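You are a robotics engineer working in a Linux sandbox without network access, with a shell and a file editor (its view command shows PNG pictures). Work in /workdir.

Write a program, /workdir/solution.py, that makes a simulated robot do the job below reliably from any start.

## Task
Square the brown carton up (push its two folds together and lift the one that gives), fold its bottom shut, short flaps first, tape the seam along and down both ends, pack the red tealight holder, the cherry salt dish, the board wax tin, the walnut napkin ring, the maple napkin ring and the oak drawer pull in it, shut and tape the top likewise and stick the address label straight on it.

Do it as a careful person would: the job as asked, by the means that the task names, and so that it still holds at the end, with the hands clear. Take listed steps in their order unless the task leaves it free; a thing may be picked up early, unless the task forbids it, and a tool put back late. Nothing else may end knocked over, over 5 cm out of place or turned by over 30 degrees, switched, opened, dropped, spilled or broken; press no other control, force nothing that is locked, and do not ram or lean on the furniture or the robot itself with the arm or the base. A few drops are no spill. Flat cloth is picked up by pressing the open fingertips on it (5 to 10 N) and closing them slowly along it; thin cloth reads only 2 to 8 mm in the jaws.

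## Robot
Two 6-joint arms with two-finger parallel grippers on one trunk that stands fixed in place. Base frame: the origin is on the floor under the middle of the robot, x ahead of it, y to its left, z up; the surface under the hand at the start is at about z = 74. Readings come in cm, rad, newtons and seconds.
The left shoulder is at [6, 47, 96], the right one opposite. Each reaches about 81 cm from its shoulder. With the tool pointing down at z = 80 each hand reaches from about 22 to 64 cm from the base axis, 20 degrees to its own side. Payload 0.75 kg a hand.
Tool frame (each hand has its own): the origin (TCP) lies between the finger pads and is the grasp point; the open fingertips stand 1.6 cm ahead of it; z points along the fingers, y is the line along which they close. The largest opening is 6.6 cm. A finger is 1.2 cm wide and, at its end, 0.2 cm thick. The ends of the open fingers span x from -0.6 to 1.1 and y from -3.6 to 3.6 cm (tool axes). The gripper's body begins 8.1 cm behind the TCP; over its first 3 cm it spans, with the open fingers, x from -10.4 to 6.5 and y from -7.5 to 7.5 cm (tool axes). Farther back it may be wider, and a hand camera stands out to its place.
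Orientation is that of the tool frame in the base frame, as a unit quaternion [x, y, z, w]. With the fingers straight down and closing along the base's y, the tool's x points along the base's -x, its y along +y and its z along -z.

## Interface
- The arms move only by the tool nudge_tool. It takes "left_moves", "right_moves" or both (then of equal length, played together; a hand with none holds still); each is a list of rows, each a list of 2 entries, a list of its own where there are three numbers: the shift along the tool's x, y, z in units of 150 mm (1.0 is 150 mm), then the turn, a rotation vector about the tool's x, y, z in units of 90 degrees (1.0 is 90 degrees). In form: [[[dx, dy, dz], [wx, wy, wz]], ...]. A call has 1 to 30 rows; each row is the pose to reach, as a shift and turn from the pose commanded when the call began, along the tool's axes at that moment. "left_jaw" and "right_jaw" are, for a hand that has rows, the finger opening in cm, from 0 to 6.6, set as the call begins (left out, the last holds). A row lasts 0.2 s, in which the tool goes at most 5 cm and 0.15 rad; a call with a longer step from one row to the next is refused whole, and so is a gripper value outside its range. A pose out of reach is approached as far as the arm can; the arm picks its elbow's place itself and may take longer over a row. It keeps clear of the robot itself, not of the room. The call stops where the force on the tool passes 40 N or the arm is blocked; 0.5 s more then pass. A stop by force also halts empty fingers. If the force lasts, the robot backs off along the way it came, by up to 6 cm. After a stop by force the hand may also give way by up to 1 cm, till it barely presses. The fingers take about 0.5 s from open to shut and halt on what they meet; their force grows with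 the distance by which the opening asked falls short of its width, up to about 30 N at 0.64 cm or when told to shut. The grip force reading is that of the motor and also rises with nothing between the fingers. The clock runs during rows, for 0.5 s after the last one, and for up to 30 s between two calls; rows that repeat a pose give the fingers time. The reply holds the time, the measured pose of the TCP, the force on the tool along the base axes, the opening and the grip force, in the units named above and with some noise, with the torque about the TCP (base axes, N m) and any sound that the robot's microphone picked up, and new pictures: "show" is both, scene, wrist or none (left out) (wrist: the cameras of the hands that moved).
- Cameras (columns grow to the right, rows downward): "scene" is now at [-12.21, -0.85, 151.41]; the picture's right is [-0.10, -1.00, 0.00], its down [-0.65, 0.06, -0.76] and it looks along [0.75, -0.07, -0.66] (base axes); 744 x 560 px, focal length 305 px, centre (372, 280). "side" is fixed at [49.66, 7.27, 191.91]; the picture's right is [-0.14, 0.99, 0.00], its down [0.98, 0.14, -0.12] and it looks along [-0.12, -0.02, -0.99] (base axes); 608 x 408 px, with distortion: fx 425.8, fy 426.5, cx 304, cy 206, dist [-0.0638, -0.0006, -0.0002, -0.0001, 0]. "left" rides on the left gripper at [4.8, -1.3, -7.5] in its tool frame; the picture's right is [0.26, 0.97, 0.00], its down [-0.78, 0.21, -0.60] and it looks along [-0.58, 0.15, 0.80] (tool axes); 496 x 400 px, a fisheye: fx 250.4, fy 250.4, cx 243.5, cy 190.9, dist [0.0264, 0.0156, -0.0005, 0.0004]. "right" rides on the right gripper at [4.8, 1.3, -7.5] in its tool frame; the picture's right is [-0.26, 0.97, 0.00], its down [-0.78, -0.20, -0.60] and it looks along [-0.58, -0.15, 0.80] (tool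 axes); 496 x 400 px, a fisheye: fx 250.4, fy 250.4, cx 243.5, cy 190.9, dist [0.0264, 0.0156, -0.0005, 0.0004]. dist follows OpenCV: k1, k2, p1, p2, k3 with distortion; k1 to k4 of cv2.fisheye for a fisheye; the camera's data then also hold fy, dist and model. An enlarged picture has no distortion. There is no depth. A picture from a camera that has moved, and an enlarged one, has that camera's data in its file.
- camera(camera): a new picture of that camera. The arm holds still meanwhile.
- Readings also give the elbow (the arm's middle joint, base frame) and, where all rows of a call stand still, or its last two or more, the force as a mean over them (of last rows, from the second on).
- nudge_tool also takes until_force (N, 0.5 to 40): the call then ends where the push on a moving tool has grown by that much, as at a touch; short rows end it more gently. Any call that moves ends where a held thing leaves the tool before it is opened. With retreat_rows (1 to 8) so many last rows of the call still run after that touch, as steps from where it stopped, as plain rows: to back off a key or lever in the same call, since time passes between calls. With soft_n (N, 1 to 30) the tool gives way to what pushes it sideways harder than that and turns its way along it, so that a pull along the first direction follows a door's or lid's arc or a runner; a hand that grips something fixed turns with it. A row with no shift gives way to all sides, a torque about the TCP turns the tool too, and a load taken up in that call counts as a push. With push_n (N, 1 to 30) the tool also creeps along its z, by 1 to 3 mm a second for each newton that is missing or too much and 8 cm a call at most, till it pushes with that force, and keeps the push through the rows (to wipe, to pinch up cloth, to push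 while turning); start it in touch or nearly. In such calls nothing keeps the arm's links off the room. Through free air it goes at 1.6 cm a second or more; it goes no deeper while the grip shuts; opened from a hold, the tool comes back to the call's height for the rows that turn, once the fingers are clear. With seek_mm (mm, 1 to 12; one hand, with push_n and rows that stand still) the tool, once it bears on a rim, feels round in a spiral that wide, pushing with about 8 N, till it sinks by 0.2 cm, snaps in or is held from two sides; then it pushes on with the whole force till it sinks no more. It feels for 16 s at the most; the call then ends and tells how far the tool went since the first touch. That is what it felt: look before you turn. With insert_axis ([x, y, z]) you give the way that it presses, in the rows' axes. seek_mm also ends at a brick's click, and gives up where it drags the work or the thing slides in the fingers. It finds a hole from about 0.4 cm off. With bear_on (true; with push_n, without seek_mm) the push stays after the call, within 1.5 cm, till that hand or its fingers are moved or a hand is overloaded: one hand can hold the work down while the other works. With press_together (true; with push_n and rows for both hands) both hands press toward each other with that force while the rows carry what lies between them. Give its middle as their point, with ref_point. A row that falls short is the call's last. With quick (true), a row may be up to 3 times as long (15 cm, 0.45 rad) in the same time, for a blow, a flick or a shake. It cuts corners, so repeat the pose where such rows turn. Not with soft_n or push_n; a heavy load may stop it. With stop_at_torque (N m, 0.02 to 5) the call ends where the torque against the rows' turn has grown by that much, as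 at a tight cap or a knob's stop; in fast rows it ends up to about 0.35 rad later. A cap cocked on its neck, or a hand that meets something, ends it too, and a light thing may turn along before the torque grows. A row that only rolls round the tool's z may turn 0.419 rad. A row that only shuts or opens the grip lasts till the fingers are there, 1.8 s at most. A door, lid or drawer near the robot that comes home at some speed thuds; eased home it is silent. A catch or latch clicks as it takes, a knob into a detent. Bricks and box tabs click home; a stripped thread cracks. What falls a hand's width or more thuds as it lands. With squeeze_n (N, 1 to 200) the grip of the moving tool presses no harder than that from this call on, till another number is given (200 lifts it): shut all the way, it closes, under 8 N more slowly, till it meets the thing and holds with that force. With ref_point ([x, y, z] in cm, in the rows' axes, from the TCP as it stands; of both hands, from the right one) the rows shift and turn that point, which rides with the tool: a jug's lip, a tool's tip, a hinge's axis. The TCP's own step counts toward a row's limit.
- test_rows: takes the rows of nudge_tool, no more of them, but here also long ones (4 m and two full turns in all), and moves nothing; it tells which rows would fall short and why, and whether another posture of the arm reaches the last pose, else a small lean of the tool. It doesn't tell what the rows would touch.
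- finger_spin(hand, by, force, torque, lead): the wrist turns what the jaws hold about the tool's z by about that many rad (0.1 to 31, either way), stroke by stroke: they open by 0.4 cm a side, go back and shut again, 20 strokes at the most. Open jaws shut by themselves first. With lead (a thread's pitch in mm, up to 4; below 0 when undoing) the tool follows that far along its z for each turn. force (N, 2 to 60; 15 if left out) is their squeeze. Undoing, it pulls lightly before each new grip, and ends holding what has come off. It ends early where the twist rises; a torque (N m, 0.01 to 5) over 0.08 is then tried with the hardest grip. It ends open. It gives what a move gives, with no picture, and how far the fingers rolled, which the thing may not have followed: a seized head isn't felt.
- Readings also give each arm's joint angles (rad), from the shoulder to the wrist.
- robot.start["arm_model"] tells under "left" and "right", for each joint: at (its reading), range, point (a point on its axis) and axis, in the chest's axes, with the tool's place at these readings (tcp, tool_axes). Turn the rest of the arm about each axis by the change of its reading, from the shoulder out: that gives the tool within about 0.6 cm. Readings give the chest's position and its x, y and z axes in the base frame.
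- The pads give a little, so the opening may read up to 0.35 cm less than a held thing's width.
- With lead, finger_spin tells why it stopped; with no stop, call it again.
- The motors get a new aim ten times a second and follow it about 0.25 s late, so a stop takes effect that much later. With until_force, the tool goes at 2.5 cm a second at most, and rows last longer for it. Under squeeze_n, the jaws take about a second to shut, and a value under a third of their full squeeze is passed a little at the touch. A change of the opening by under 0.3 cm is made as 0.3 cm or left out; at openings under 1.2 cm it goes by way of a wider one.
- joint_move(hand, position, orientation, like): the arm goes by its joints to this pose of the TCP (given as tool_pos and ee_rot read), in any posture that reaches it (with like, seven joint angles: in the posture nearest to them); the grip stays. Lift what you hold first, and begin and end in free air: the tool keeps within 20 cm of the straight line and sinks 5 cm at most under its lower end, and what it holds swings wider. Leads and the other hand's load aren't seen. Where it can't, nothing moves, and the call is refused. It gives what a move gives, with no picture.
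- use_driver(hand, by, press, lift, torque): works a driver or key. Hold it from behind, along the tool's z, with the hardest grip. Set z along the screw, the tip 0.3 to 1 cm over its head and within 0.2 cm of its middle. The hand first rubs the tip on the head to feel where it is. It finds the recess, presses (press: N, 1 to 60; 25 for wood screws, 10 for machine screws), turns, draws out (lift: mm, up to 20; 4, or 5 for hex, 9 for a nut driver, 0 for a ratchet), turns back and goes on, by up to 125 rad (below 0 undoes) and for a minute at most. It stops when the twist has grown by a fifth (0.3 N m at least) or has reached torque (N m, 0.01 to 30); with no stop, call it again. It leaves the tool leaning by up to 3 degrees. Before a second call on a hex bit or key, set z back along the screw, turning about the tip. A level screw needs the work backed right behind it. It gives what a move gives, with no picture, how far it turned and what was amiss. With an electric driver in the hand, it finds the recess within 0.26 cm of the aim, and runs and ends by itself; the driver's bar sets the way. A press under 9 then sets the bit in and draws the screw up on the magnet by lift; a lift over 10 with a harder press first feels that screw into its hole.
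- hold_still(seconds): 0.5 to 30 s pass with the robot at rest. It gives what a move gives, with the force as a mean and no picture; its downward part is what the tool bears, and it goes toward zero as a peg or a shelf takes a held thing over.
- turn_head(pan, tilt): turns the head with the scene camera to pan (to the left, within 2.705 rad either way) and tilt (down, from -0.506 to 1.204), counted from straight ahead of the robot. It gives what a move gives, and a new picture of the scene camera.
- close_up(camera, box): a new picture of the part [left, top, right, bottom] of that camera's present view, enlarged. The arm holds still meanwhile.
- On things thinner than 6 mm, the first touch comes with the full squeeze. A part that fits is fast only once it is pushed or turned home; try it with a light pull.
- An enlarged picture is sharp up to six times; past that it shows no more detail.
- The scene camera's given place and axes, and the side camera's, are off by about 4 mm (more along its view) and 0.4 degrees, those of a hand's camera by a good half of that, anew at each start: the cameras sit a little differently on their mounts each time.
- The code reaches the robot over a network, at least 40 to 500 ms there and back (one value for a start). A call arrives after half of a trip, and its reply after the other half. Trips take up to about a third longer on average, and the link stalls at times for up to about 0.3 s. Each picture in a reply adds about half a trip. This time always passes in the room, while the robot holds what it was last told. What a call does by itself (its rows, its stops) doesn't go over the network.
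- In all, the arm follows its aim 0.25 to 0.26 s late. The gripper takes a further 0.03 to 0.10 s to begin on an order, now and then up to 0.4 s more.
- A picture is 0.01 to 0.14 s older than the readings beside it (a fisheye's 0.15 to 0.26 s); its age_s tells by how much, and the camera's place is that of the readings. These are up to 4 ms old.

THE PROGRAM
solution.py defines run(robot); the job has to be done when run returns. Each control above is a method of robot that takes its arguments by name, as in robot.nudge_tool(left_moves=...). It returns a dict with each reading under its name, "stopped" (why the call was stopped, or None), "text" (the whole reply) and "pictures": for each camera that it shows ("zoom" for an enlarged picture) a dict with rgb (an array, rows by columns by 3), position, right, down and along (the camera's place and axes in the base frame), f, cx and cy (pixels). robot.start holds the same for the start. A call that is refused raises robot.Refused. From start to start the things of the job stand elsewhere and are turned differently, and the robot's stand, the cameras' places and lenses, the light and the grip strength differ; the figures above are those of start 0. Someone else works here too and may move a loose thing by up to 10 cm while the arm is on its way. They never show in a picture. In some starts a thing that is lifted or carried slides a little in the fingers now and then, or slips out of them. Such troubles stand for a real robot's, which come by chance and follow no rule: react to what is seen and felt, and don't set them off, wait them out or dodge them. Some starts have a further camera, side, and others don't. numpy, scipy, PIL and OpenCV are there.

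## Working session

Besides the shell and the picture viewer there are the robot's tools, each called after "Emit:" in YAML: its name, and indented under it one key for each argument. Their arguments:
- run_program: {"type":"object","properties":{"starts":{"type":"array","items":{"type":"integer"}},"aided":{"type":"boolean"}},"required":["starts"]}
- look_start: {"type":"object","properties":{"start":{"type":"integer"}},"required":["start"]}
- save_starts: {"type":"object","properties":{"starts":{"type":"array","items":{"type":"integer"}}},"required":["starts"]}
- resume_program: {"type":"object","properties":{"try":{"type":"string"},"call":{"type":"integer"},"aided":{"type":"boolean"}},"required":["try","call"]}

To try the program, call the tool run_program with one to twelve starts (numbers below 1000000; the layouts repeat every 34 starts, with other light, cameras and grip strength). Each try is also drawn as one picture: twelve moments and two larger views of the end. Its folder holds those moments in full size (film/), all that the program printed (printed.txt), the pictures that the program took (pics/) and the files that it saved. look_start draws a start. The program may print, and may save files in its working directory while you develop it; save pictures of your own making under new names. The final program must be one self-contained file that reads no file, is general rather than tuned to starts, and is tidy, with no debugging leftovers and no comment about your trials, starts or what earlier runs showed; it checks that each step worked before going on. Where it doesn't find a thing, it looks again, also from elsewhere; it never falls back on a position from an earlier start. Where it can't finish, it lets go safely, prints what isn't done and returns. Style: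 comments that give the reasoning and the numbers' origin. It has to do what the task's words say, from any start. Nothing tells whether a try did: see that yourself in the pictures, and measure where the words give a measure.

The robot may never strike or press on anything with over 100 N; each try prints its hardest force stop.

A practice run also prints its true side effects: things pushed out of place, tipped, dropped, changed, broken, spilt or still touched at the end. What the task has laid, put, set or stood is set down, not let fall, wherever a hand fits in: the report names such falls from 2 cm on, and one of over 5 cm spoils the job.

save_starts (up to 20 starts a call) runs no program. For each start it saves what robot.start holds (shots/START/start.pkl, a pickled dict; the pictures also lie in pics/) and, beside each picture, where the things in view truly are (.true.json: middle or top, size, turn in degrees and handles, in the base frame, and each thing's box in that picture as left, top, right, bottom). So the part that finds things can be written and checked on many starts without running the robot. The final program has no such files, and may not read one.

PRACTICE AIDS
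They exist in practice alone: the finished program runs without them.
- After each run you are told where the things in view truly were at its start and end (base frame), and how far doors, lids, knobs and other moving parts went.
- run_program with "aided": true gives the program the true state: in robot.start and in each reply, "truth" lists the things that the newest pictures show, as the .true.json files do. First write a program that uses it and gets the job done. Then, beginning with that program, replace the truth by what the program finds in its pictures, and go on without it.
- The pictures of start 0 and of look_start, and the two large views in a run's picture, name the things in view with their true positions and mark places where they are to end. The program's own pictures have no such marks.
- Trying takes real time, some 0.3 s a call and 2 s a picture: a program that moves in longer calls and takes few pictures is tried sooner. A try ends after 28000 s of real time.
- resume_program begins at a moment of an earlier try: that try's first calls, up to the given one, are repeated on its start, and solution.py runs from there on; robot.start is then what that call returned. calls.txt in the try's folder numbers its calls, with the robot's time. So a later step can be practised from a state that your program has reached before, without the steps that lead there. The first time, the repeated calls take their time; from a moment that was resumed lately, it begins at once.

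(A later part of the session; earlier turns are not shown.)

```bash
cd /workdir; cat dev/p/c_things.py
```

```text
# ---------------------------------------------------------------------------------------------
# Finding things by their edges
# ---------------------------------------------------------------------------------------------

class Edges:
    """How well strokes in space agree with the edges in a picture.

    A stroke is a pair of points close together on an edge of a thing. Each pixel holds its edge's
    direction as (cos, sin) of twice the angle, so the lighter side doesn't matter. Its length
    levels off toward 1 above the contrast of wood grain, so one strong edge outweighs nothing.
    """

    GRAIN = 0.002  # squared step of the log colour from pixel to pixel that counts half

    def __init__(self, view):
        self.view = view
        down, right = np.gradient(blurred(np.log(view.rgb + 10), 1.0), axis=(0, 1))
        field = np.dstack([(right ** 2 - down ** 2).sum(axis=2), 2 * (right * down).sum(axis=2)])
        field /= np.linalg.norm(field, axis=2, keepdims=True) + self.GRAIN
        field[[0, -1]] = field[:, [0, -1]] = 0
        self.fields = {0: field}

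    def agreement(self, strokes, blur=0):
        """From -1 to 1 for each stroke; blur, in pixels, lets near misses count."""
        if blur not in self.fields:
            self.fields[blur] = blurred(self.fields[0], blur)
        ends = self.view.project(strokes)
        u, v = np.moveaxis(ends[..., 1, :] - ends[..., 0, :], -1, 0)
        found = sample(self.fields[blur], ends.mean(axis=-2))
        return (found[..., 0] * (v * v - u * u) - found[..., 1] * 2 * u * v) / (u * u + v * v + 1e-9)

    def sweep(self, strokes, shifts, blur):
        """The mean agreement of the strokes at each of many level shifts."""
        middles, ends = strokes.mean(axis=1), self.view.project(strokes)
        u, v = (ends[:, 1] - ends[:, 0]).T
        wanted = np.column_stack([v * v - u * u, -2 * u * v]) / (u * u + v * v + 1e-9)[:, None]
        self.agreement(strokes, blur)
        found = sample(self.fields[blur], self.view.project(middles + shifts[:, None]))
        return np.einsum('sij,ij->s', found, wanted) / len(strokes)


def level_grid(reach_x, reach_y, step):
    xs, ys = (np.arange(-int(r / step), int(r / step) + 1) * step for r in (reach_x, reach_y))
    return np.array([(x, y, 0) for x in xs for y in ys])


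def climb(merit, start, steps, rounds=4):
    """Pattern search: tries each value a step up and down, and halves the steps when none helps."""
    best, steps = np.array(start, float), np.array(steps, float)
    top = merit(best)
    for _ in range(rounds):
        for _ in range(12):
            before = top
            for change in np.diag(steps)[steps > 0]:
                for trial in (best + change, best - change):
                    value = merit(trial)
                    if value > top:
                        best, top = trial, value
                        break
            if top == before:
                break
        steps /= 2
    return best, top


def line(a, b, spacing=1.5):
    """Strokes along a straight edge."""
    a, b = np.asarray(a, float), np.asarray(b, float)
    count = max(1, round(np.linalg.norm(b - a) / spacing))
    shares = (np.arange(count)[:, None] + vec(0.4, 0.6)) / count
    return a + shares[..., None] * (b - a)


def circle(centre, radius, first=0, last=360, count=20):
    """Strokes along a level circle, or the part of it between two headings."""
    angles = rad(first + (last - first) * (np.arange(count)[:, None] + vec(0.4, 0.6)) / count)
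    return centre + radius * np.stack([np.cos(angles), np.sin(angles), 0 * angles], -1)


def placed(points, x, y, yaw):
    """Points of a thing's own frame, with that frame set on the table."""
    return points @ about_z(rad(yaw)).T + vec(x, y, TABLE)


# ---------------------------------------------------------------------------------------------
# The carton
# ---------------------------------------------------------------------------------------------

# The carton's make: inner length and width, the walls' height, the flaps' reach, the card's
# thickness. The short flaps' creases lie one card lower, so that they fold in under the long ones.
LENGTH, WIDTH, HEIGHT, FLAP, CARD = 22.0, 16.0, 10.1, 8.1, 0.35
LONG, SHORT = [0, 2], [1, 3]  # walls and their flaps, counted round the tube


class Carton:
    """The carton's place and shape.

    Its state is x, y, yaw, the angle between a long and a short wall, and how far each flap is
    folded in: four at the tube's upper or far end, then four at its lower or near end. It either
    lies on a long wall, or stands with its tube's middle at a height over the table.
    """

    def __init__(self, state, height=None):
        self.state, self.height = np.array(state, float), height
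        self.fit = 0.0
        x, y, self.yaw, self.corner = self.state[:4]
        self.flaps = self.state[4:8]
        self.e = heading(self.yaw)  # along the long walls
        self.n = left_of(self.e)
        if height is None:
            self.centre = vec(x, y, TABLE + CARD + WIDTH / 2 * np.sin(rad(self.corner)))
            self.axes = np.array([self.e, Z, self.n])
        else:
            self.centre = vec(x, y, TABLE + height)
            self.axes = np.array([self.e, self.n, Z])
        self.top = self.centre + (HEIGHT + CARD) / 2 * Z  # of a standing carton's shut flaps

    def changed(self, entries, values):
        state = self.state.copy()
        state[entries] = values
        return Carton(state, self.height)

    def variants(self):
        """What the carton may look like after a step that broke off."""
        if self.height is None:
            return [self.changed(3, corner) for corner in (2, 25, 50, 70, 90)]
        return [self.changed([4, 5, 6, 7], flaps * 2)
                for flaps in ([-45, 0], [0, 0], [-30, 88], [0, 88], [52, 88], [90, 90])]

    def creases(self):
        """The tube's four inner corners, halfway along it."""
        long, short = LENGTH / 2 * X, WIDTH / 2 * heading(self.corner)
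        corners = np.array([-long - short, long - short, long + short, short - long])
        return self.centre + corners @ self.axes

    def panels(self):
        """Corners of the four walls and the eight flaps, in the middle of the card."""
        first = self.creases()
        along = np.roll(first, -1, axis=0) - first
        way = along / np.linalg.norm(along, axis=1, keepdims=True)
        tube = self.axes[2]
        out = np.cross(way, tube) * np.linalg.det(self.axes)
        first = first + out * CARD / 2
        half = HEIGHT / 2 - CARD * vec(0, 1, 0, 1)[:, None]
        quads = [np.stack([first - half * tube, first + along - half * tube,
                           first + along + half * tube, first + half * tube], 1)]
        for end, angles in ((1, self.state[4:8]), (-1, self.state[8:])):
            angles = rad(angles)[:, None]
            reach = FLAP * (end * tube * np.cos(angles) - out * np.sin(angles))
            a = first + end * half * tube + 0.3 * way  # flaps are cut 0.3 narrower on each side
            b = a + along - 0.6 * way
            quads.append(np.stack([a, b, b + reach, a + reach], 1))
        return np.concatenate(quads)

    def distance(self, points):
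        """From each of the points to the nearest card."""
        quads = self.panels()
        offsets = points[..., None, :] - quads[:, 0]
        for side in (quads[:, 1] - quads[:, 0], quads[:, 3] - quads[:, 0]):
            share = np.sum(offsets * side, axis=-1) / np.sum(side * side, axis=-1)
            offsets = offsets - np.clip(share, 0, 1)[..., None] * side
        return np.linalg.norm(offsets, axis=-1).min(axis=-1) - CARD / 2

    def tracing(self, camera):
        """The edges that a camera sees: each stroke's weights of the corners, and its panel."""
        quads = self.panels()
        weights = []
        for index, quad in enumerate(quads):
            if index < 4:
                sides = [1] if index % 2 or self.corner > 15 else []
            else:
                sides = [1, 2, 3] + [0] * int(abs(self.state[index]) > 15)
            for side in sides:
                a, b = 4 * index + side, 4 * index + (side + 1) % 4
                length = np.linalg.norm(quad[side] - quad[(side + 1) % 4])
                weights.append(line(np.eye(48)[a], np.eye(48)[b], 1.5 * np.sqrt(2) / length))
        weights = np.concatenate(weights)
        points = weights.mean(axis=1) @ quads.reshape(-1, 3)
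        rays = camera - points
        rays /= np.linalg.norm(rays, axis=1, keepdims=True)
        seen = points[:, 0] + rays[:, 0] * (DECK_TOP - points[:, 2]) / rays[:, 2] > DECK_FRONT
        for quad in quads:
            basis = np.linalg.inv([quad[1] - quad[0], quad[3] - quad[0],
                                   unit(np.cross(quad[1] - quad[0], quad[3] - quad[0]))])
            local, slope = (points - quad[0]) @ basis, rays @ basis
            distance = -local[:, 2] / (slope[:, 2] + 1e-12)
            hit = local[:, :2] + slope[:, :2] * distance[:, None]
            seen &= ~((distance > 0.25) & np.all((hit > 0) & (hit < 1), axis=1))
        weights = weights[seen]
        return weights, np.argmax(weights[:, 0], axis=1) // 4

    def strokes(self, weights):
        return weights @ self.panels().reshape(-1, 3)

    def flap_fit(self, edges, flap, angle):
        """How well an upper flap would fit the picture at an angle; a few strokes prove little."""
        carton = self.changed(4 + flap, angle)
        weights, panels = carton.tracing(edges.view.position)
        strokes = carton.strokes(weights[panels == 4 + flap])
        return edges.agreement(strokes, 1).sum() / (len(strokes) + 6) if len(strokes) else 0.0

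    def refined(self, edges, entries, steps):
        """The same carton with some entries of its state fitted to a picture."""
        carton = self
        for blur, share in ((3, 1), (1, 0.3)):
            weights = carton.tracing(edges.view.position)[0]

            def merit(values):
                return edges.agreement(self.changed(entries, values).strokes(weights), blur).mean()

            values, _ = climb(merit, carton.state[entries], np.multiply(steps, share), 3)
            carton = self.changed(entries, values)
        carton.fit = edges.agreement(carton.strokes(weights)).mean()
        return carton

    def located(self, edges, reach, turns):
        """The same carton, looked for within reach (x, y) of its place and at these turns."""
        shifts = level_grid(*reach, 1.0)
        blur = round(0.45 * edges.view.scale(self.centre))
        leads = []
        for by in turns:
            turned = self.changed(2, self.yaw + by)
            strokes = turned.strokes(turned.tracing(edges.view.position)[0])
            scores = edges.sweep(strokes[::2], shifts, blur)
            x, y = self.state[:2] + shifts[np.argmax(scores), :2]
            leads.append((scores.max(), x, y, turned.yaw))
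        found = [self.changed([0, 1, 2], lead[1:]).refined(edges, [0, 1, 2], [0.5, 0.5, 1.5])
                 for lead in sorted(leads)[-4:]]
        return max(found, key=lambda carton: carton.fit)


FLAT = [2] + [0] * 8  # the shape of the carton as it comes


# ---------------------------------------------------------------------------------------------
# The other things
# ---------------------------------------------------------------------------------------------

def block(low, high):
    return np.array(list(itertools.product(*zip(low, high))), float)


def lathed(*profile):
    """Points on a turned shape given as (radius, height) pairs."""
    return np.concatenate([circle(z * Z, r, count=24).mean(axis=1) for r, z in profile])


def rectangle(x0, x1, y0, y1, z):
    corners = [(x0, y0, z), (x1, y0, z), (x1, y1, z), (x0, y1, z)]
    return np.concatenate([line(a, b, 1.0) for a, b in zip(corners, corners[1:] + corners[:1])])


def silhouette(view, points):
    """Strokes round the outline of a convex thing."""
    hull = cv2.convexHull(view.project(points).astype(np.float32), returnPoints=False).ravel()
    return np.concatenate([line(points[a], points[b], 0.8) for a, b in zip(hull, np.roll(hull, -1))])


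class Thing:
    """A rigid thing on the table, known by its outline, some marks on it and its tint.

    All points are in the thing's own frame, with z from its foot. A tint is the log of the
    colour less that of the table's wood, as (red - green, blue - green, green).
    """

    def __init__(self, name, solid, marks, spots, tint, bulk, period=0, foot=0.0):
        self.name, self.solid, self.marks = name, solid, marks
        self.spots, self.tint = np.array(spots, float), vec(*tint)
        self.bulk = bulk      # rounded boxes that contain it: x from, to, y from, to, rounding, top
        self.period = period  # the turn after which it looks the same; 0 if it is round
        self.foot = foot      # height of what it stands on, over the table
        self.place = None     # x, y, yaw where it was last seen

    def at(self, points, place=None):
        place = self.place if place is None else place
        return placed(np.asarray(points, float), *place) + self.foot * Z

    def own(self, points, place):
        return (points - self.at(NONE, place)) @ about_z(rad(place[2]))

    def points(self, place=None):
        marks = self.marks.reshape(-1, 3)
        return self.at(marks if self.solid is None else np.concatenate([self.solid, marks]), place)

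    def distance(self, points):
        """From each of the points to the thing."""
        own = self.own(points, self.place)
        gaps = []
        for x0, x1, y0, y1, rounding, top in self.bulk:
            aside = np.linalg.norm(own[..., :2] - np.clip(own[..., :2], (x0, y0), (x1, y1)), axis=-1)
            aside, above = aside - rounding, own[..., 2] - top
            gaps.append(np.where((aside > 0) & (above > 0), np.hypot(aside, above),
                                 np.maximum(aside, above)))
        return np.min(gaps, axis=0)

    def strokes(self, view, place):
        marks = self.at(self.marks, place)
        if self.solid is None:
            return marks
        return np.concatenate([silhouette(view, self.at(self.solid, place)), marks])

    def likeness(self, view, points):
        """How well the tint fits, from 0 to 1. Light and shade count less than hue."""
        off = (sample(view.tints(), view.project(points)) - self.tint) / vec(0.11, 0.11, 0.45)
        return np.exp(-0.5 * np.sum(off ** 2, axis=-1)).mean(axis=-1)

    def find(self, edges, near, reach):
        """Its best place within reach (x, y) of a point, and its merit there, from 0 to 1."""
        view, shifts = edges.view, level_grid(*reach, 0.7)
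        blur = round(0.3 * view.scale(vec(*near[:2], TABLE)))
        leads = []
        for yaw in np.arange(0, self.period, 5) if self.period else [0]:
            place = (*near[:2], yaw)
            likeness = self.likeness(view, self.at(self.spots, place) + shifts[:, None])
            likely = np.argsort(likeness)[-300:]
            scores = edges.sweep(self.strokes(view, place), shifts[likely], blur) * likeness[likely]
            leads += [(scores[i], *(near[:2] + shifts[likely[i], :2]), yaw)
                      for i in np.argsort(scores)[-3:]]
        found = [self.traced(edges, lead[1:]) for lead in sorted(leads)[-3:]]
        return max(((place, fit * np.sqrt(self.likeness(view, self.at(self.spots, place))))
                    for place, fit in found), key=lambda pair: pair[1])

    def traced(self, edges, place, stages=((3, 0.4), (1, 0.1))):
        """The nearby place that suits the edges best, by stages of (blur, step), and its fit."""
        for blur, step in stages:
            own = self.own(self.strokes(edges.view, place), place)
            place, _ = climb(lambda at: edges.agreement(self.at(own, at), blur).mean(), place,
                             [step, step, 5 * step * bool(self.period)], 3)
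        return place, edges.agreement(self.at(own, place)).mean()


BOARD = 1.2  # the goods wait on a board this thick


def ring_of_spots(radius, z):
    return circle(z * Z, radius, count=10).mean(axis=1)


def good(name, profile, mark, spot, tint):
    """A round ware, from its profile and the radii of a circle and of its tint on its top."""
    radius, top = max(r for r, _ in profile), profile[-1][1]
    marks = circle(top * Z, mark) if mark else np.zeros((0, 2, 3))
    return Thing(name, lathed(*profile), marks, ring_of_spots(spot, top), tint,
                 [(0, 0, 0, 0, radius, top)], foot=BOARD)


# Sizes and tints are those of the wares, the gun and the label as the scene camera shows them.
def make_goods():
    """In the task's order."""
    barrel = [(2.1, 0), (2.44, 1), (2.44, 2), (2.1, 3)]
    return [
        Thing('red tealight holder', block((-2.6, -2.6, 0), (2.6, 2.6, 3.4)), circle(3.4 * Z, 2),
              ring_of_spots(2.3, 3.4), (0.4, 0.19, -0.58), [(-2.6, 2.6, -2.6, 2.6, 0, 3.4)], 90, BOARD),
        good('cherry salt dish', [(2.1, 0), (2.77, 0.75), (2.77, 3)], 2.33, 2.55, (0.19, -0.02, -0.16)),
        good('board wax tin', [(2.6, 0), (2.7, 2.3)], 2.3, 1.8, (-0.4, 0.1, -0.3)),
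        good('walnut napkin ring', barrel, 1.68, 1.85, (-0.01, 0.17, -0.48)),
        good('maple napkin ring', barrel, 1.68, 1.85, (-0.11, 0.15, 0.24)),
        good('oak drawer pull', [(2.08, 2.9), (1.3, 3.5)], None, 1.0, (0, 0, -0.09))]


def make_board():
    spots = [(x, y, BOARD) for x in (-8.2, 0, 8.2) for y in (-12.2, -4.4, 4.4, 12.2)]
    return Thing('board of goods', None, rectangle(-9, 9, -13, 13, BOARD), spots,
                 (-0.28, 0.2, -0.35), [(-9, 9, -13, 13, 0, BOARD)], 180)


def make_gun():
    """The tape gun on its side: origin under the roll's hub, x from the handle to the roller."""
    marks = np.concatenate([circle(5.3 * Z, 3.75), circle(5.3 * Z, 5.4),
                            circle(vec(10.6, -6, 5.4), 1.22, count=10)])
    spots = list(ring_of_spots(2.5, 5.3)) + [(x, -2.6, 4.5) for x in range(-17, -7, 2)]
    bulk = [(0, 0, 0, 0, 5.4, 5.8), (5, 10, -6, -2, 2, 5.8), (-18, -5, -2.6, -2.6, 1.2, 4.7),
            (-7, -4, -2, 2, 0, 0.5)]
    return Thing('tape gun', block((-18.85, -3.6, 1.7), (-6.2, -1.6, 4.5)), marks, spots,
                 (0.79, 0.2, -0.8), bulk, 360)


def make_label():
    """The label in its feeder: origin under the label's middle, its free end toward -x."""
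    marks = np.concatenate([rectangle(-5, 5, -3.5, 3.5, 7.5), rectangle(-2.6, 9.15, -5.9, 5.9, 7.3)[12:36]])
    spots = [(x, y, 7.5) for x in (-4.5, -1, 1.5, 4.5) for y in (-3.1, 3.1)]
    return Thing('address label', None, marks, spots, (-0.17, 0.26, 0.56),
                 [(-5, 9.3, -6, 6, 0, 7.6)], 360)
```

```bash
cd /workdir; cat dev/p/d_bench.py dev/p/k_job.py; sed -n 1,50p dev/p/e_square.py
```

```text
# ---------------------------------------------------------------------------------------------
# The bench: what stands where, and how the arms and the camera really sit
# ---------------------------------------------------------------------------------------------

def hand_points(opening):
    """Points on the outside of a gripper, in its tool frame."""
    points = [(x, side * (opening / 2 + y), z) for side in (1, -1)
              for z, xs, y in ((1.6, (-0.2, 0.9), 0.15), (-1.4, (-1.3, 1.5), 1.5),
                               (-3.2, (-2.1, 2.1), 2.4), (-5, (-2.9, 2.9), 2.8)) for x in xs]
    for xs, ys, zs in (((-3, 3), np.linspace(-7.6, 7.6, 7), (-7.5, -10)),       # the fingers' rail
                       ((4.3, 6.3), (-2.3, 0, 2.3), (-7.3, -9.5)),              # the hand camera
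                       ((-6, -9, -11.5), (-2.3, 2.3), (-8.3, -12.5)),           # a block opposite it
                       ((-3.5, 0, 3.5), (-3.5, 0, 3.5), (-14, -17, -20))):      # the wrist
        points += itertools.product(xs, ys, zs)
    return np.array(points, float)


def swept(poses, opening):
    """The same points for a hand in some poses."""
    return np.concatenate([pose[0] + hand_points(opening) @ pose[1].T for pose in poses])


def read_pose(reading, arm):
    return (vec(*reading[arm.name + '_tool_pos']),
            Rotation.from_quat(reading[arm.name + '_ee_rot']).as_matrix())


def park(arm):
    """Where a hand waits, out of the camera's view of the table."""
    return vec(25, 44 * arm.side, 104), DOWN


class Bench:
    """Knows the table's things and keeps the calibration."""

    # Fingertip x, y (toward the hand's own side) and z, the wrist's lean along x and along that y,
    # and the hand's yaw. Chosen so that the camera sees both tips and each joint's error shows.
    SHOWS = [(24, 37, 88, 15, -20, 20), (33, 29, 87, 25, 25, 0), (42, 38, 87, 30, 25, 0),
             (45, 38, 87, -15, 15, 60), (30, 23, 87, -5, 35, 20), (24, 28, 102, -10, 20, 40),
             (25, 23, 102, 15, 5, 60), (29, 9, 96, 25, 25, 20), (45, 4, 88, -5, 0, 0),
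             (27, 1, 88, 15, 35, 10), (29, -14, 88, 15, 30, 10), (27, -10, 102, 15, 30, -10)]
    # How large the errors are expected to be, after the robot's description: see Arm.calibrate
    # and View.remount for their order.
    ARM_ERRORS = np.r_[rad([1, 0.7, 0.7, 3, 3, 3]), 0.8, 0.8, 0.4, rad([0.3, 0.3])]
    ERRORS = np.r_[ARM_ERRORS, ARM_ERRORS, 0.4, 0.4, 0.6, rad([0.4, 0.4, 0.4])]

    def __init__(self, body):
        self.body = body
        self.errors = np.zeros(28)  # in units of ERRORS
        self.shots, self.touches = [], []
        self.whole = None
        self.goods = make_goods()  # those that are still to be packed
        self.board, self.gun, self.label = make_board(), make_gun(), make_label()
        self.carton, self.surveyed = None, False
        self.front = self.back = None  # x of the table's front edge and of the standing card

    # ----- looking -----

    def prepare(self):
        self.anchor()
        self.whole = self.body.call('turn_head', pan=0, tilt=0.8)['pictures']['scene']
        self.calibrate()
        self.survey()

    def close_up(self, camera, size, pixels, spare):
        low, high = pixels.min(axis=0), pixels.max(axis=0)
        part = size * np.clip(np.max((high - low + 2 * spare) / size), 1 / 6, 0.99)
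        corner = np.clip((low + high - part) / 2, 0, size - 1 - part)
        box = [int(v) for v in np.r_[corner, corner + part]]
        return self.body.call('close_up', camera=camera, box=box)['pictures']['zoom']

    def view(self, points, margin=0):
        """A close-up by the scene camera that shows the points with a margin in cm."""
        points = np.reshape(points, (-1, 3))
        mount = (self.errors * self.ERRORS)[22:]
        whole = View(self.whole, mount)
        spare = margin * whole.scale(points.mean(axis=0))
        return View(self.close_up('scene', whole.size, whole.project(points), spare), mount)

    def hand_view(self, arm, points, margin=0):
        """Likewise by a hand's camera, a fisheye: its pixels grow with the angle from its axis."""
        start, (p, R) = self.body.start, self.body.pose(arm)
        whole = View(start['pictures'][arm.name]).carried(read_pose(start, arm), (p, R))
        local = (np.reshape(points, (-1, 3)) - whole.position) @ whole.axes.T
        aside = np.linalg.norm(local[:, :2], axis=1, keepdims=True)
        pixels = whole.centre + whole.f * np.arctan2(aside, local[:, 2:]) * local[:, :2] / aside
        spare = margin * whole.f / np.linalg.norm(local.mean(axis=0))
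        picture = self.close_up(arm.name, whole.size, pixels, spare)
        return View(picture).carried(read_pose(self.body.reading, arm), (p, R))

    def edges(self, points, margin=0):
        return Edges(self.view(points, margin))

    def retire(self, *arms):
        self.body.move(**{arm.name: self.body.arc(arm, park(arm)) for arm in arms or self.body.arms},
                       step=4.8, twist=0.14)

    def anchor(self):
        self.retire()
        for arm in self.body.arms:
            self.body.anchor(arm)

    def let_go(self, arm):
        """What a hand still carries is set down before the fingers open."""
        body = self.body
        if arm.jaw == 0 and body.opening(arm) > 0.15:
            if arm.load:
                with suppress(Halted):
                    body.shift(arm, (TABLE + 2 - arm.aim[0][2]) * Z, step=1, until_force=12)
            body.jaws(arm, min(body.opening(arm) + 2.5, 6.6))
        arm.load, arm.push_at = [], TIP

    def draw_back(self):
        """After a failed step: each hand lets go, backs off along its fingers, rises and is parked."""
        for arm in self.body.arms:
            self.let_go(arm)
            p, R = arm.aim[:2]
            p = p - 3 * R[:, 2]
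            if p[2] < 98:
                with suppress(Halted):
                    self.body.go(arm, [(p, R), (vec(*p[:2], 98), R)], step=1.5)
        self.anchor()

    def regain(self):
        """Makes ready for another attempt at a step."""
        self.draw_back()
        if self.surveyed:
            self.see_carton(reach=4, others=self.carton.variants(), arm=self.body.left)

    def looks(self, points, reach, arm=None):
        """Pictures and how far to search them: near the points, then as far off as someone may
        have moved a thing. With a free hand, then also with that hand aside and by its camera.
        """
        for reach in (reach, 12.0):
            yield self.edges(points, reach), reach
        if arm:
            self.retire(arm)
            yield self.edges(points, 26), 26.0
            middle = np.reshape(points, (-1, 3)).mean(axis=0)
            outward = unit(level(middle - arm.shoulder))
            pose = level(middle) - 16 * outward + 100 * Z, frame_zx(-Z, -outward)
            self.body.go(arm, self.body.arc(arm, pose), step=4.8, twist=0.14, hold=2,
                         **{arm.name + '_jaw': 6.6})
            edges = Edges(self.hand_view(arm, points, 12))
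            self.retire(arm)
            yield edges, 12.0

    def spot(self, thing):
        """Finds a thing again. The hand on its side of the table has to be free."""
        arm = self.body.left if thing.place[1] > 0 else self.body.right
        for edges, reach in self.looks(thing.points(), 3.0, arm):
            place, merit = thing.find(edges, thing.place, (reach, reach))
            log('  spot', thing.name, reach, place.round(1), f'{merit:.2f}')
            if merit > 0.4:
                thing.place = place
                return
        raise Trouble(f"the {thing.name} can't be seen")

    def spot_ware(self, ware):
        """Likewise for a ware, which stands lower if it is no longer on the board."""
        def on_board():
            return self.board.distance(placed(NONE, *ware.place)) <= 0

        self.spot(ware)
        if on_board() != (ware.foot > 0):
            self.spot(self.board)
            ware.foot = BOARD * on_board()
            self.spot(ware)

    def see_carton(self, shape=(), reach=2.0, others=(), arm=None, least=0.36):
        """Finds the carton again, or one of some other guesses, and fits the named state entries."""
        for edges, reach in self.looks(self.carton.panels(), reach, arm):
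            turns = range(-8, 9, 4) if reach < 12 else range(-45, 46, 5)
            found = [guess.located(edges, (reach, reach), turns) for guess in (self.carton, *others)]
            if shape:
                found = [guess.refined(edges, [0, 1, 2, *shape], [0.4, 0.4, 1] + [4] * len(shape))
                         for guess in found]
            carton = max(found, key=lambda guess: guess.fit)
            log_seen(carton)
            if carton.fit > least:
                self.carton = carton
                return edges
        raise Trouble("the carton isn't where or how it should be")

    def survey(self):
        """Finds everything on the table; the hands are out of the way."""
        edges = self.edges([(21, 0, TABLE), (78, 0, TABLE), (45, -66, TABLE), (45, 60, TABLE)])
        self.front, self.back = self.table_front(edges), self.card_front(edges.view)
        for thing, near, reach in ((self.board, (50, 30), (22, 28)), (self.gun, (48, -25), (20, 25)),
                                   (self.label, (52, -45), (22, 22))):
            thing.place = thing.find(edges, vec(*near), reach)[0]
            self.spot(thing)
        edges = self.edges(self.board.at(self.board.spots), 6)
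        for ware in self.goods:
            ware.place, merit = ware.find(edges, self.board.place[:2], (16, 16))
            if merit < 0.5:
                self.spot_ware(ware)
        edges = self.edges(block((22, -36, TABLE), (66, 36, TABLE)))
        self.carton = Carton([44, 0, 0] + FLAT).located(edges, (16, 22), range(-180, 180, 3))
        self.see_carton(arm=self.body.left)
        self.surveyed = True

    @staticmethod
    def table_front(edges):
        """The farthest long edge across the view; the deck hides the table nearer than x = 22."""
        shifts = np.arange(22, 34, 0.25)[:, None] * X
        scores = np.max([edges.sweep(line(vec(-lean, -40, TABLE), vec(lean, 40, TABLE)), shifts, 1)
                         for lean in np.arange(-2, 2.1, 0.25)], axis=0)
        return np.max(shifts[scores > 0.7, 0], initial=22.0)

    @staticmethod
    def card_front(view):
        """The nearest wide patch of white behind the carton: the foot of the instruction card."""
        xs, ys = np.arange(50, 76.0), np.arange(-30, 21.0)
        tints = sample(view.tints(), view.project(np.stack(np.meshgrid(xs, ys, TABLE), -1)[:, :, 0]))
        white = (np.linalg.norm(tints[..., :2] - (-0.17, 0.26), axis=-1) < 0.12) & (tints[..., 2] > -0.15)
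        return np.min(xs[ndimage.binary_opening(white, np.ones((9, 2))).any(axis=0)], initial=76.0)

    def room(self, points, without=()):
        """The least distance from points (last but one axis) to what is not to be touched."""
        things = [self.board, self.gun, self.label] + self.goods
        gaps = [thing.distance(points) for thing in things if thing not in without]
        gaps.append(np.maximum(points[..., 0] - DECK_FRONT, points[..., 2] - DECK_TOP) - 1)
        card = self.back + 0.4 * (points[..., 2] - TABLE)  # it leans back, behind the carton
        gaps.append(card - points[..., 0] + 99 * (np.abs(points[..., 1] + 4) > 29))
        gaps.append(points[..., 1] - self.label.place[1] + 15)  # a wall may stand right of the feeder
        return np.min(gaps, axis=(0, -1))

    # ----- calibrating -----

    def calibrate(self):
        """Shows the camera each open hand in twelve poses and fits the errors to what it saw."""
        body, self.shots = self.body, []
        for arm in body.arms:
            for x, y, z, ahead, aside, yaw in self.SHOWS:
                R = frame_zy(leaning((X, ahead), (arm.side * Y, aside)), heading(90 + arm.side * yaw))
                pose = tip_at(vec(x, arm.side * y, z), R)
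                body.go(arm, body.arc(arm, pose), step=4.8, twist=0.14, hold=1,
                        **{arm.name + '_jaw': 6.6})
                view = self.view(pose[0], 8)
                self.shots.append(FingerShot(view, arm, *body.joints(arm)))
            self.retire(arm)
        for shot in self.shots:
            shot.search(2.8)  # the tips lie up to 2.5 cm from where they are read
        for noise in (15, 5):
            self.adjust(noise)
        for reach, noise in ((12, 3), (6, 1.5), (3, 1)):
            for shot in self.shots:
                shot.snap(reach)
            self.adjust(noise)
        for arm in body.arms:
            misses = np.concatenate([shot.misses() for shot in self.shots if shot.arm is arm])
            if np.sum(np.abs(misses) < 1) < 200:  # of some 800 outline points
                raise Trouble(f'the {arm.name} fingers could not be made out')
        for shot in self.shots:
            shot.forget_picture()

    def adjust(self, noise=1.0):
        """Least squares over the finger outlines, the touches of the table and the priors."""
        def apply(errors):
            errors = errors * self.ERRORS
            self.body.left.calibrate(errors[:11])
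            self.body.right.calibrate(errors[11:22])
            for shot in self.shots:
                shot.view.remount(errors[22:])

        def residuals(errors):
            apply(errors)
            misses = np.concatenate([shot.misses() for shot in self.shots]) / noise
            # Stray marks count little, and about nine neighbouring marks make one measurement.
            misses = np.sign(misses) * np.sqrt(2 * np.log1p(misses ** 2 / 2)) / 3
            heights = [lowest(*arm.true_pose(q)) + fine[2] - TABLE for arm, q, fine in self.touches]
            return np.r_[misses, np.divide(heights, 0.06), errors]

        self.errors = least_squares(residuals, self.errors, max_nfev=25, ftol=1e-4).x
        apply(self.errors)
        for arm in self.body.arms:
            arm.aim = arm.true_pose(arm.q) + arm.aim[2:]


def lowest(p, R):
    """Height of the shut fingertips' lowest corner."""
    return (p + block((-0.16, -0.14, 1.6), (0.84, 0.14, 1.6)) @ R.T)[:, 2].min()


# ---------------------------------------------------------------------------------------------
# The job
# ---------------------------------------------------------------------------------------------

ATTEMPTS = 4  # at each step; every one starts from a fresh look at the carton


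class Job:
    def __init__(self, bench):
        self.bench = bench
        turning, packing = Turning(bench), Packing(bench)
        self.folding, self.taping = Folding(bench), Taping(bench)
        self.steps = [
            ('finding the things', bench.prepare),
            ('squaring the carton up', Squaring(bench).run),
            ('standing it bottom up', turning.stand_on_top_flaps),
            ('shutting and taping its bottom', self.seal),
            ('turning it over', turning.turn_over),
            ('moving it within reach', turning.shunt),
            ('opening its top', self.folding.spread_long_flaps),
            *((f'packing the {ware.name}', partial(packing.pack, ware)) for ware in bench.goods),
            ('shutting and taping its top', self.seal),
            ('putting the tape gun back', self.taping.slide_home),
            ('sticking the label on', Labelling(bench).run)]

    def seal(self):
        self.folding.shut()
        self.taping.run()

    def attempt(self, what, step):
        """Tells whether the step was done."""
        for attempt in range(ATTEMPTS):
            try:
                if attempt:
                    self.bench.regain()
                step()
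                return True
            except Trouble as trouble:
                log_trouble(trouble)
                print(f'Trouble with {what}: {trouble}.')
        return False

    def run(self):
        for done, (what, step) in enumerate(self.steps):
            if not self.attempt(what, step):
                for tidy_up in (self.bench.draw_back, self.taping.slide_home, self.bench.draw_back):
                    with suppress(Trouble):
                        tidy_up()
                print('Not done: ' + '; '.join(what for what, _ in self.steps[done:]) + '.')
                return
        print('The carton is packed, taped and labelled.')


def run(robot):
    Job(Bench(Body(robot))).run()


# ---------------------------------------------------------------------------------------------
# What all steps of the job share
# ---------------------------------------------------------------------------------------------

def poke(arm, point, force=NONE):
    """Fingertips at a point, as upright as the arm's reach of 60 cm to the wrist allows."""
    outward = level(point - arm.shoulder)
    lean = deg(np.arcsin(np.clip((np.linalg.norm(outward) - 55) / 21.6, 0.1, 0.6)))
    return tip_at(point, frame_zx(leaning((-unit(outward), lean)), -outward), force)


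def raised(pose, by):
    return pose[0] + by * Z, pose[1]


class Step:
    def __init__(self, bench):
        self.bench, self.body = bench, bench.body
        self.left, self.right = self.body.arms

    @property
    def carton(self):
        return self.bench.carton

    def hands(self, poses, **options):
        """Moves both hands through a list of (left pose, right pose)."""
        self.body.move(*map(list, zip(*poses)), **options)

    def reach(self, poses, **options):
        """Takes both hands to poses through free air; the wrists keep their bends."""
        self.body.move(*(self.body.arc(arm, pose, arm.q[4]) for arm, pose in zip(self.body.arms, poses)),
                       step=4.8, twist=0.14, **options)

    def fly(self, arm, pose, bend=1, **options):
        """Takes one hand to a pose through free air."""
        self.body.go(arm, self.body.arc(arm, pose, bend), step=4.8, twist=0.14, **options)

    def rise(self, by, *arms):
        self.body.move(**{arm.name: raised(arm.aim, by) for arm in arms or self.body.arms}, step=2)


# ---------------------------------------------------------------------------------------------
# Squaring the carton up
# ---------------------------------------------------------------------------------------------

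CORNER = vec(0.84, 0, 1.6)  # the corner of the shut fingertips on their steeper side
```

```bash
cd /workdir; cat dev/p/a_core.py
```

```text
"""Makes up a folding carton with two arms: square, shut, tape, pack, shut, tape, label.

Lengths are in cm, forces in N, and angles in degrees unless a name says otherwise. A pose is
(position, rotation matrix) of a TCP in the base frame. A third entry, where there is one, is the
force that the work is expected to put on the tool there.
"""
import itertools
from contextlib import suppress
from functools import partial

import cv2
import numpy as np
from scipy import ndimage
from scipy.optimize import least_squares
from scipy.spatial.transform import Rotation

X, Y, Z = np.eye(3)
NONE = np.zeros(3)
rad, deg = np.radians, np.degrees
TABLE = 74.0  # height of the work top, from the task's words; the fingertips check it by touch
DECK_FRONT, DECK_TOP = 18.0, 83.0  # the robot's own deck, on which the arms stand


class Trouble(Exception):
    """A step did not come out as it should."""


class Halted(Trouble):
    """The robot cut a move short, or would have had to."""


# ---------------------------------------------------------------------------------------------
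# Geometry
# ---------------------------------------------------------------------------------------------

def vec(*values):
    return np.array(values, float)


def unit(v):
    return np.asarray(v, float) / np.linalg.norm(v)


def spin(rotation_vector):
    return Rotation.from_rotvec(rotation_vector).as_matrix()


def spin_of(R):
    return Rotation.from_matrix(R).as_rotvec()


def turn(axis, angle):
    return spin(unit(axis) * rad(angle))


def heading(angle):
    """The level unit vector at this angle from the base's x."""
    return vec(np.cos(rad(angle)), np.sin(rad(angle)), 0)


def azimuth(v):
    return float(deg(np.arctan2(v[1], v[0])))


def level(v):
    return vec(v[0], v[1], 0)


def left_of(v):
    return vec(-v[1], v[0], 0)


def wrap(angle, period=360):
    return (angle + period / 2) % period - period / 2


def frame_zx(z, x):
    """Tool axes with the fingers along z and the tool's x as near to x as may be."""
    z = unit(z)
    x = unit(x - z * (x @ z))
    return np.column_stack([x, np.cross(z, x), z])


def frame_zy(z, y):
    return frame_zx(z, np.cross(y, z))


def leaning(*leans):
    """Direction of fingers that point down while the wrist leans by (way, angle) pairs."""
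    return -unit(Z + sum(np.tan(rad(angle)) * way for way, angle in leans))


DOWN = frame_zy(-Z, Y)
TIP = vec(0, 0, 1.6)  # the fingertips in the tool frame


def tip_at(point, R, force=NONE):
    """The pose that puts the fingertips at a point."""
    return point - R @ TIP, R, force


# ---------------------------------------------------------------------------------------------
# The arms
# ---------------------------------------------------------------------------------------------

def about_y(a):
    return np.array([[np.cos(a), 0, np.sin(a)], [0, 1, 0], [-np.sin(a), 0, np.cos(a)]])


def about_z(a):
    return np.array([[np.cos(a), -np.sin(a), 0], [np.sin(a), np.cos(a), 0], [0, 0, 1]])


class Arm:
    """Kinematics of one arm, how it gives under load, and what it was last told.

    Joint angles are in rad, without the third entry of the readings, which never moves. "Read"
    poses are those of the robot's interface, "true" ones have the calibration applied.
    """

    # Links and joint ranges as in robot.start["arm_model"]; the upper arm is cranked by BEND.
    UPPER, FORE, HAND, BEND = 30.59, 30.0, 20.0, 0.1974
    REACH = 60.0  # from the shoulder to the wrist, with the elbow still bent by 16 degrees
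    LOW = vec(-3.054, -1.815, 0.035, -3.054, -1.8326, -3.054)
    HIGH = vec(3.054, 1.2217, 3.107, 3.054, 2.199, 3.054)
    # The servos of this arm type: give per N m, dead band of their friction and standing bias.
    # Friction grows by 0.55 of the give that the weight causes. The last joint's give includes
    # that of the fingers.
    GIVE = rad([0.5, 0.14, 0.14, 1.0, 0.4, 4.0])
    DEAD = rad([0.1, 0.23, 0.2, 0.18, 0.22, 0.17])
    BIAS = rad([0, 0.2, -0.14, 0, 0, -0.1])

    def __init__(self, name, side):
        self.name, self.side = name, side
        self.shoulder = vec(6, 47 * side, 96)
        self.calibrate(np.zeros(11))
        self.load = []        # (force, point in the tool frame) of what the hand carries
        self.push_at = TIP    # where the expected force of a pose acts
        self.aim = None       # true pose aimed at, with its expected force
        self.sent = None      # read pose last commanded: the rows of the next call start from it
        self.q = None         # joint angles of the aim
        self.jaw = None       # opening last asked for
        self.slack = np.zeros(6)  # -1..1: on which side of its dead band each joint stands

    def calibrate(self, errors):
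        """Takes six joint zero errors, the base's shift and the base's tilt about x and y."""
        self.errors = errors
        self.zero, self.shift = errors[:6], errors[6:9]
        self.tilt = spin(vec(errors[9], errors[10], 0))

    def chain(self, q):
        """Read TCP, tool axes, elbow, wrist and the joints' axes at these angles."""
        waist = about_z(-self.side * q[0])
        elbow = self.shoulder + waist @ about_y(q[1] + self.BEND)[:, 2] * self.UPPER
        fore = waist @ about_y(q[1] + q[2])
        wrist = elbow + fore[:, 2] * self.FORE
        rolled = fore @ about_z(-self.side * q[3])
        R = rolled @ about_y(q[4]) @ about_z(-self.side * q[5])
        axes = [-self.side * Z, waist[:, 1], waist[:, 1], -self.side * fore[:, 2], rolled[:, 1],
                -self.side * R[:, 2]]
        return wrist + R[:, 2] * self.HAND, R, elbow, wrist, axes

    def true_pose(self, q):
        p, R = self.chain(q + self.zero)[:2]
        return self.shoulder + self.shift + self.tilt @ (p - self.shoulder), self.tilt @ R

    def postures(self, p, R):
        """The joint angles within range that give a true pose: the wrist flipped or not."""
        R = self.tilt.T @ R
        w = self.tilt.T @ (p - self.shift - self.shoulder) - R[:, 2] * self.HAND
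        cosine = (w @ w - self.UPPER ** 2 - self.FORE ** 2) / (2 * self.UPPER * self.FORE)
        if abs(cosine) > 1:
            return []
        bend = np.arccos(cosine)
        lean = np.arctan2(np.hypot(w[0], w[1]), w[2]) - np.arctan2(
            self.FORE * np.sin(bend), self.UPPER + self.FORE * cosine)
        waist = np.arctan2(w[1], w[0])
        M = (about_z(waist) @ about_y(lean + bend)).T @ R
        found = []
        for s in (1, -1):
            q = vec(-self.side * waist, lean - self.BEND, bend + self.BEND,
                    -self.side * np.arctan2(s * M[1, 2], s * M[0, 2]),
                    s * np.arccos(np.clip(M[2, 2], -1, 1)),
                    -self.side * np.arctan2(s * M[2, 1], -s * M[2, 0]))
            q = wrap(q - self.zero, 2 * np.pi)
            if np.all(q >= self.LOW) and np.all(q <= self.HIGH):
                found.append(q)
        return found

    def posture(self, p, R, like=None, bend=0):
        """Of those, the one with the wrist bent down (1) or up (-1), else the nearest to some angles."""
        like = self.q if like is None else like
        found = self.postures(p, R)
        if not found:
            raise Halted(f"the {self.name} hand can't reach {np.round(p)}")
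        return min(found, key=lambda q: (q[4] * bend < 0, np.abs(q - like).sum()))

    def within_reach(self, pose):
        """The pose, leant toward the shoulder about its point of work if the wrist is too far out."""
        p, R = pose[:2]
        pivot = p + R @ self.push_at
        wrist, shoulder = p - R[:, 2] * self.HAND - pivot, self.shoulder + self.shift - pivot
        # Low down, the shoulder's stop leaves less reach: the elbow has to bend to get there.
        below = np.arccos(unit(wrist - shoulder)[2]) - (self.HIGH[1] + self.BEND + self.zero[1] - 0.02)
        reach = min(self.REACH, (self.UPPER + self.FORE) * np.cos(max(below, 0)))
        a, b = np.linalg.norm(wrist), np.linalg.norm(shoulder)
        angles = np.arccos(np.clip([wrist @ shoulder / (a * b),
                                    (a * a + b * b - reach ** 2) / (2 * a * b)], -1, 1))
        if angles[0] <= angles[1]:
            return pose
        lean = turn(np.cross(wrist, shoulder), min(deg(angles[0] - angles[1]), 35))
        return (pivot + lean @ (p - pivot), lean @ R) + tuple(pose[2:])

    def ease(self, *poses):
        """Degrees from the nearest joint stop, or from a straight elbow or wrist, along poses."""
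        way = []
        for pose in poses:
            found = [q for q in self.postures(*pose[:2]) if q[4] > 0]
            if not found or (way and np.abs(found[0] - way[-1]).max() > 1.5):  # a wrist would flip
                return -90
            way += found
        q = np.array(way)
        return deg(min((q - self.LOW).min(), (self.HIGH - q).min(), q[:, 2].min() - self.BEND,
                       np.abs(q[:, 4]).min() - 0.1))

    def torques(self, q, force=NONE):
        """Joint torques in N m: from the weights (link masses in kg), and from a force."""
        p, R, elbow, wrist, axes = self.chain(q)
        hubs = [self.shoulder, self.shoulder, elbow, wrist, wrist, wrist]
        links = [(0.8, 0.3 * self.shoulder + 0.7 * elbow, 1), (0.75, (elbow + wrist) / 2, 2),
                 (0.12, wrist + 3 * R[:, 2], 4), (0.75, wrist + R @ vec(-1, 0, 10), 5)]
        weights = [(-9.81 * mass * Z, at, last) for mass, at, last in links]
        weights += [(weight, p + R @ at, 5) for weight, at in self.load]

        def total(forces):
            F, at, last = (np.array(column) for column in zip(*forces))
            moments = np.cross(at[None] - np.array(hubs)[:, None], F[None])
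            borne = last[None] >= np.arange(6)[:, None]
            return np.einsum('jki,ji,jk->j', moments, np.array(axes), borne) / 100

        return total(weights), total([(force, p + R @ self.push_at, 5)])

    def command_for(self, q, force=NONE):
        """The angles to ask for, so that the soft joints come to rest at q."""
        weight, push = self.torques(q, force)
        friction = self.DEAD + 0.55 * np.abs(weight) * self.GIVE
        return q - (weight + push) * self.GIVE - self.BIAS + self.slack * friction


class Body:
    """The robot, moved in true coordinates and with the give of its joints allowed for."""

    ROW_SHIFT, ROW_TURN, ROWS = 4.9, 0.148, 30  # just inside the limits of nudge_tool

    def __init__(self, robot):
        self.robot = robot
        self.reading = self.start = robot.start
        self.left, self.right = Arm('left', 1), Arm('right', -1)
        self.arms = (self.left, self.right)
        self.heard = []
        for arm in self.arms:
            arm.q = self.angles(arm)
            arm.aim = self.pose(arm) + (NONE,)
            arm.sent = arm.chain(arm.q)[:2]

    def call(self, control, **arguments):
        try:
            reply = getattr(self.robot, control)(**arguments)
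        except self.robot.Refused as refusal:
            raise Halted(f'{control} was refused: {refusal}') from refusal
        if 'left_tool_pos' in reply:
            self.reading = reply
        for line in reply['text'].splitlines():
            if line.startswith('heard'):
                self.heard += [word.strip() for word in line[6:].split(',')]
        return reply

    def angles(self, arm):
        return np.delete(np.array(self.reading[arm.name + '_joint angles'], float), 2)

    def joints(self, arm):
        """The angles, and what the finer reading of the position adds to them."""
        q = self.angles(arm)
        return q, np.array(self.reading[arm.name + '_tool_pos']) - arm.chain(q)[0]

    def pose(self, arm):
        """True pose now."""
        q, fine = self.joints(arm)
        p, R = arm.true_pose(q)
        return p + fine, R

    def tip(self, arm):
        p, R = self.pose(arm)
        return p + R @ TIP

    def lag(self, arm):
        """How far the hand stands from its aim: what it touches shows in this."""
        return self.pose(arm)[0] - arm.aim[0]

    def opening(self, arm):
        return self.reading[arm.name + '_gripper_width']

    def wait(self, seconds):
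        self.call('hold_still', seconds=seconds)

    def anchor(self, arm):
        """Sends the hand to its aim again by an absolute move; the rows of later calls build on it."""
        asked = arm.command_for(arm.q)
        p, R = arm.chain(asked)[:2]
        reply = self.call('joint_move', hand=arm.name, position=p.tolist(),
                          orientation=Rotation.from_matrix(R).as_quat().tolist(),
                          like=np.insert(asked, 2, 0).tolist())
        arm.sent = p, R
        if reply['stopped']:
            self.halt(reply['stopped'])

    @staticmethod
    def arc(arm, pose, bend=1):
        """A way to a pose that is even in the joints, so that it may change the wrist's bend."""
        goal = arm.posture(*arm.within_reach(pose)[:2], bend=bend)
        return list(np.linspace(arm.q, goal, int(np.abs(goal - arm.q).max() / 0.11) + 2)[1:])

    def move(self, left=None, right=None, step=4.0, twist=0.12, hold=0, **options):
        """Takes one hand or both through poses or joint angles, by step cm and twist rad to a row."""
        ways = {arm: [way] if isinstance(way, tuple) else list(way)
                for arm, way in zip(self.arms, (left, right)) if way is not None}
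        rows = self.plan(ways, step, twist)
        rows += rows[-1:] * hold
        for first in range(0, len(rows), self.ROWS):
            batch = rows[first:first + self.ROWS]
            for arm in ways:
                p0, R0 = arm.sent
                arm.jaw = options.get(arm.name + '_jaw', arm.jaw)
                options[arm.name + '_moves'] = [
                    [(R0.T @ (p - p0) / 15).tolist(), (spin_of(R0.T @ R) / (np.pi / 2)).tolist()]
                    for p, R in (row[arm][0] for row in batch)]
            reply = self.call('nudge_tool', **options)
            for arm in ways:
                arm.sent, arm.aim, arm.q, arm.slack = batch[-1][arm]
            if reply['stopped']:
                self.halt(reply['stopped'])
            if 'out of reach' in reply['text']:
                self.halt('a hand fell short of its way')
        if any(np.abs(self.angles(arm) - arm.q).max() > 1.5 for arm in ways):
            self.halt('a wrist has flipped')

    def plan(self, ways, step, twist):
        """Rows as {arm: (read pose to ask for, aim, its angles, slack)}."""
        def between(a, b, share):
            pose = (a[0] + (b[0] - a[0]) * share, a[1] @ spin(spin_of(a[1].T @ b[1]) * share))
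            return pose + tuple(f + (g - f) * share for f, g in zip(a[2:], b[2:]))

        def parts(pairs, shift, angle):
            need = [1e-6]
            for a, b in pairs:
                need += [np.linalg.norm(b[0] - a[0]) / shift,
                         np.linalg.norm(spin_of(a[1].T @ b[1])) / angle]
                # The softest way to push gives 1 cm for about 4 N.
                need += [np.linalg.norm(g - f) / 4 / shift for f, g in zip(a[2:], b[2:])]
            return int(np.ceil(max(need) - 1e-7))

        last = {arm: (arm.sent, arm.aim, arm.q, arm.slack) for arm in ways}
        before = {arm: arm.slack for arm in ways}
        rows = []
        try:
            for index in range(max(map(len, ways.values()))):
                legs, jointed = {}, {}
                for arm, way in ways.items():
                    goal = way[min(index, len(way) - 1)]
                    if not isinstance(goal, tuple):
                        jointed[arm], goal = (last[arm][2], goal), arm.true_pose(goal)
                    legs[arm] = (last[arm][1], (goal + (NONE,))[:3])
                count = parts(legs.values(), step, twist)
                for i in range(1, count + 1):
                    new = {}
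                    for arm, (a, b) in legs.items():
                        was = last[arm][2]
                        if arm in jointed:
                            q = np.average(jointed[arm], axis=0, weights=(count - i, i))
                            aim = arm.true_pose(q) + (NONE,)
                        else:
                            aim = arm.within_reach(between(a, b, i / count))
                            q = arm.posture(*aim[:2], like=was)
                        if np.abs(q - was).max() > 0.9:
                            raise Halted(f'the {arm.name} wrist would flip near {np.round(aim[0])}')
                        # A joint crosses its dead band once it has turned back by about 0.1 deg.
                        arm.slack = np.clip(arm.slack + (q - was) / rad(0.08), -1, 1)
                        new[arm] = (arm.chain(arm.command_for(q, aim[2]))[:2], aim, q, arm.slack)
                    fine = parts([(last[arm][0], new[arm][0]) for arm in ways],
                                 self.ROW_SHIFT, self.ROW_TURN)
                    rows += [{arm: (between(last[arm][0], new[arm][0], j / fine),) + new[arm][1:]
                              for arm in ways} for j in range(1, fine + 1)]
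                    last = new
        finally:
            for arm in ways:
                arm.slack = before[arm]
        return rows

    def shift(self, arm, by, **options):
        self.move(**{arm.name: (arm.aim[0] + by, arm.aim[1])}, **options)

    def go(self, arm, way, **options):
        self.move(**{arm.name: way}, **options)

    def jaws(self, arm, width, rows=4, **options):
        self.move(**{arm.name: arm.aim, arm.name + '_jaw': width}, hold=rows - 1, **options)

    def halt(self, reason):
        """After a stop the robot's aims are no longer ours: start afresh from where it stands."""
        for arm in self.arms:
            arm.q = self.angles(arm)
            arm.aim = self.pose(arm) + (NONE,)
            arm.sent = arm.chain(arm.q)[:2]
        raise Halted(reason)
```

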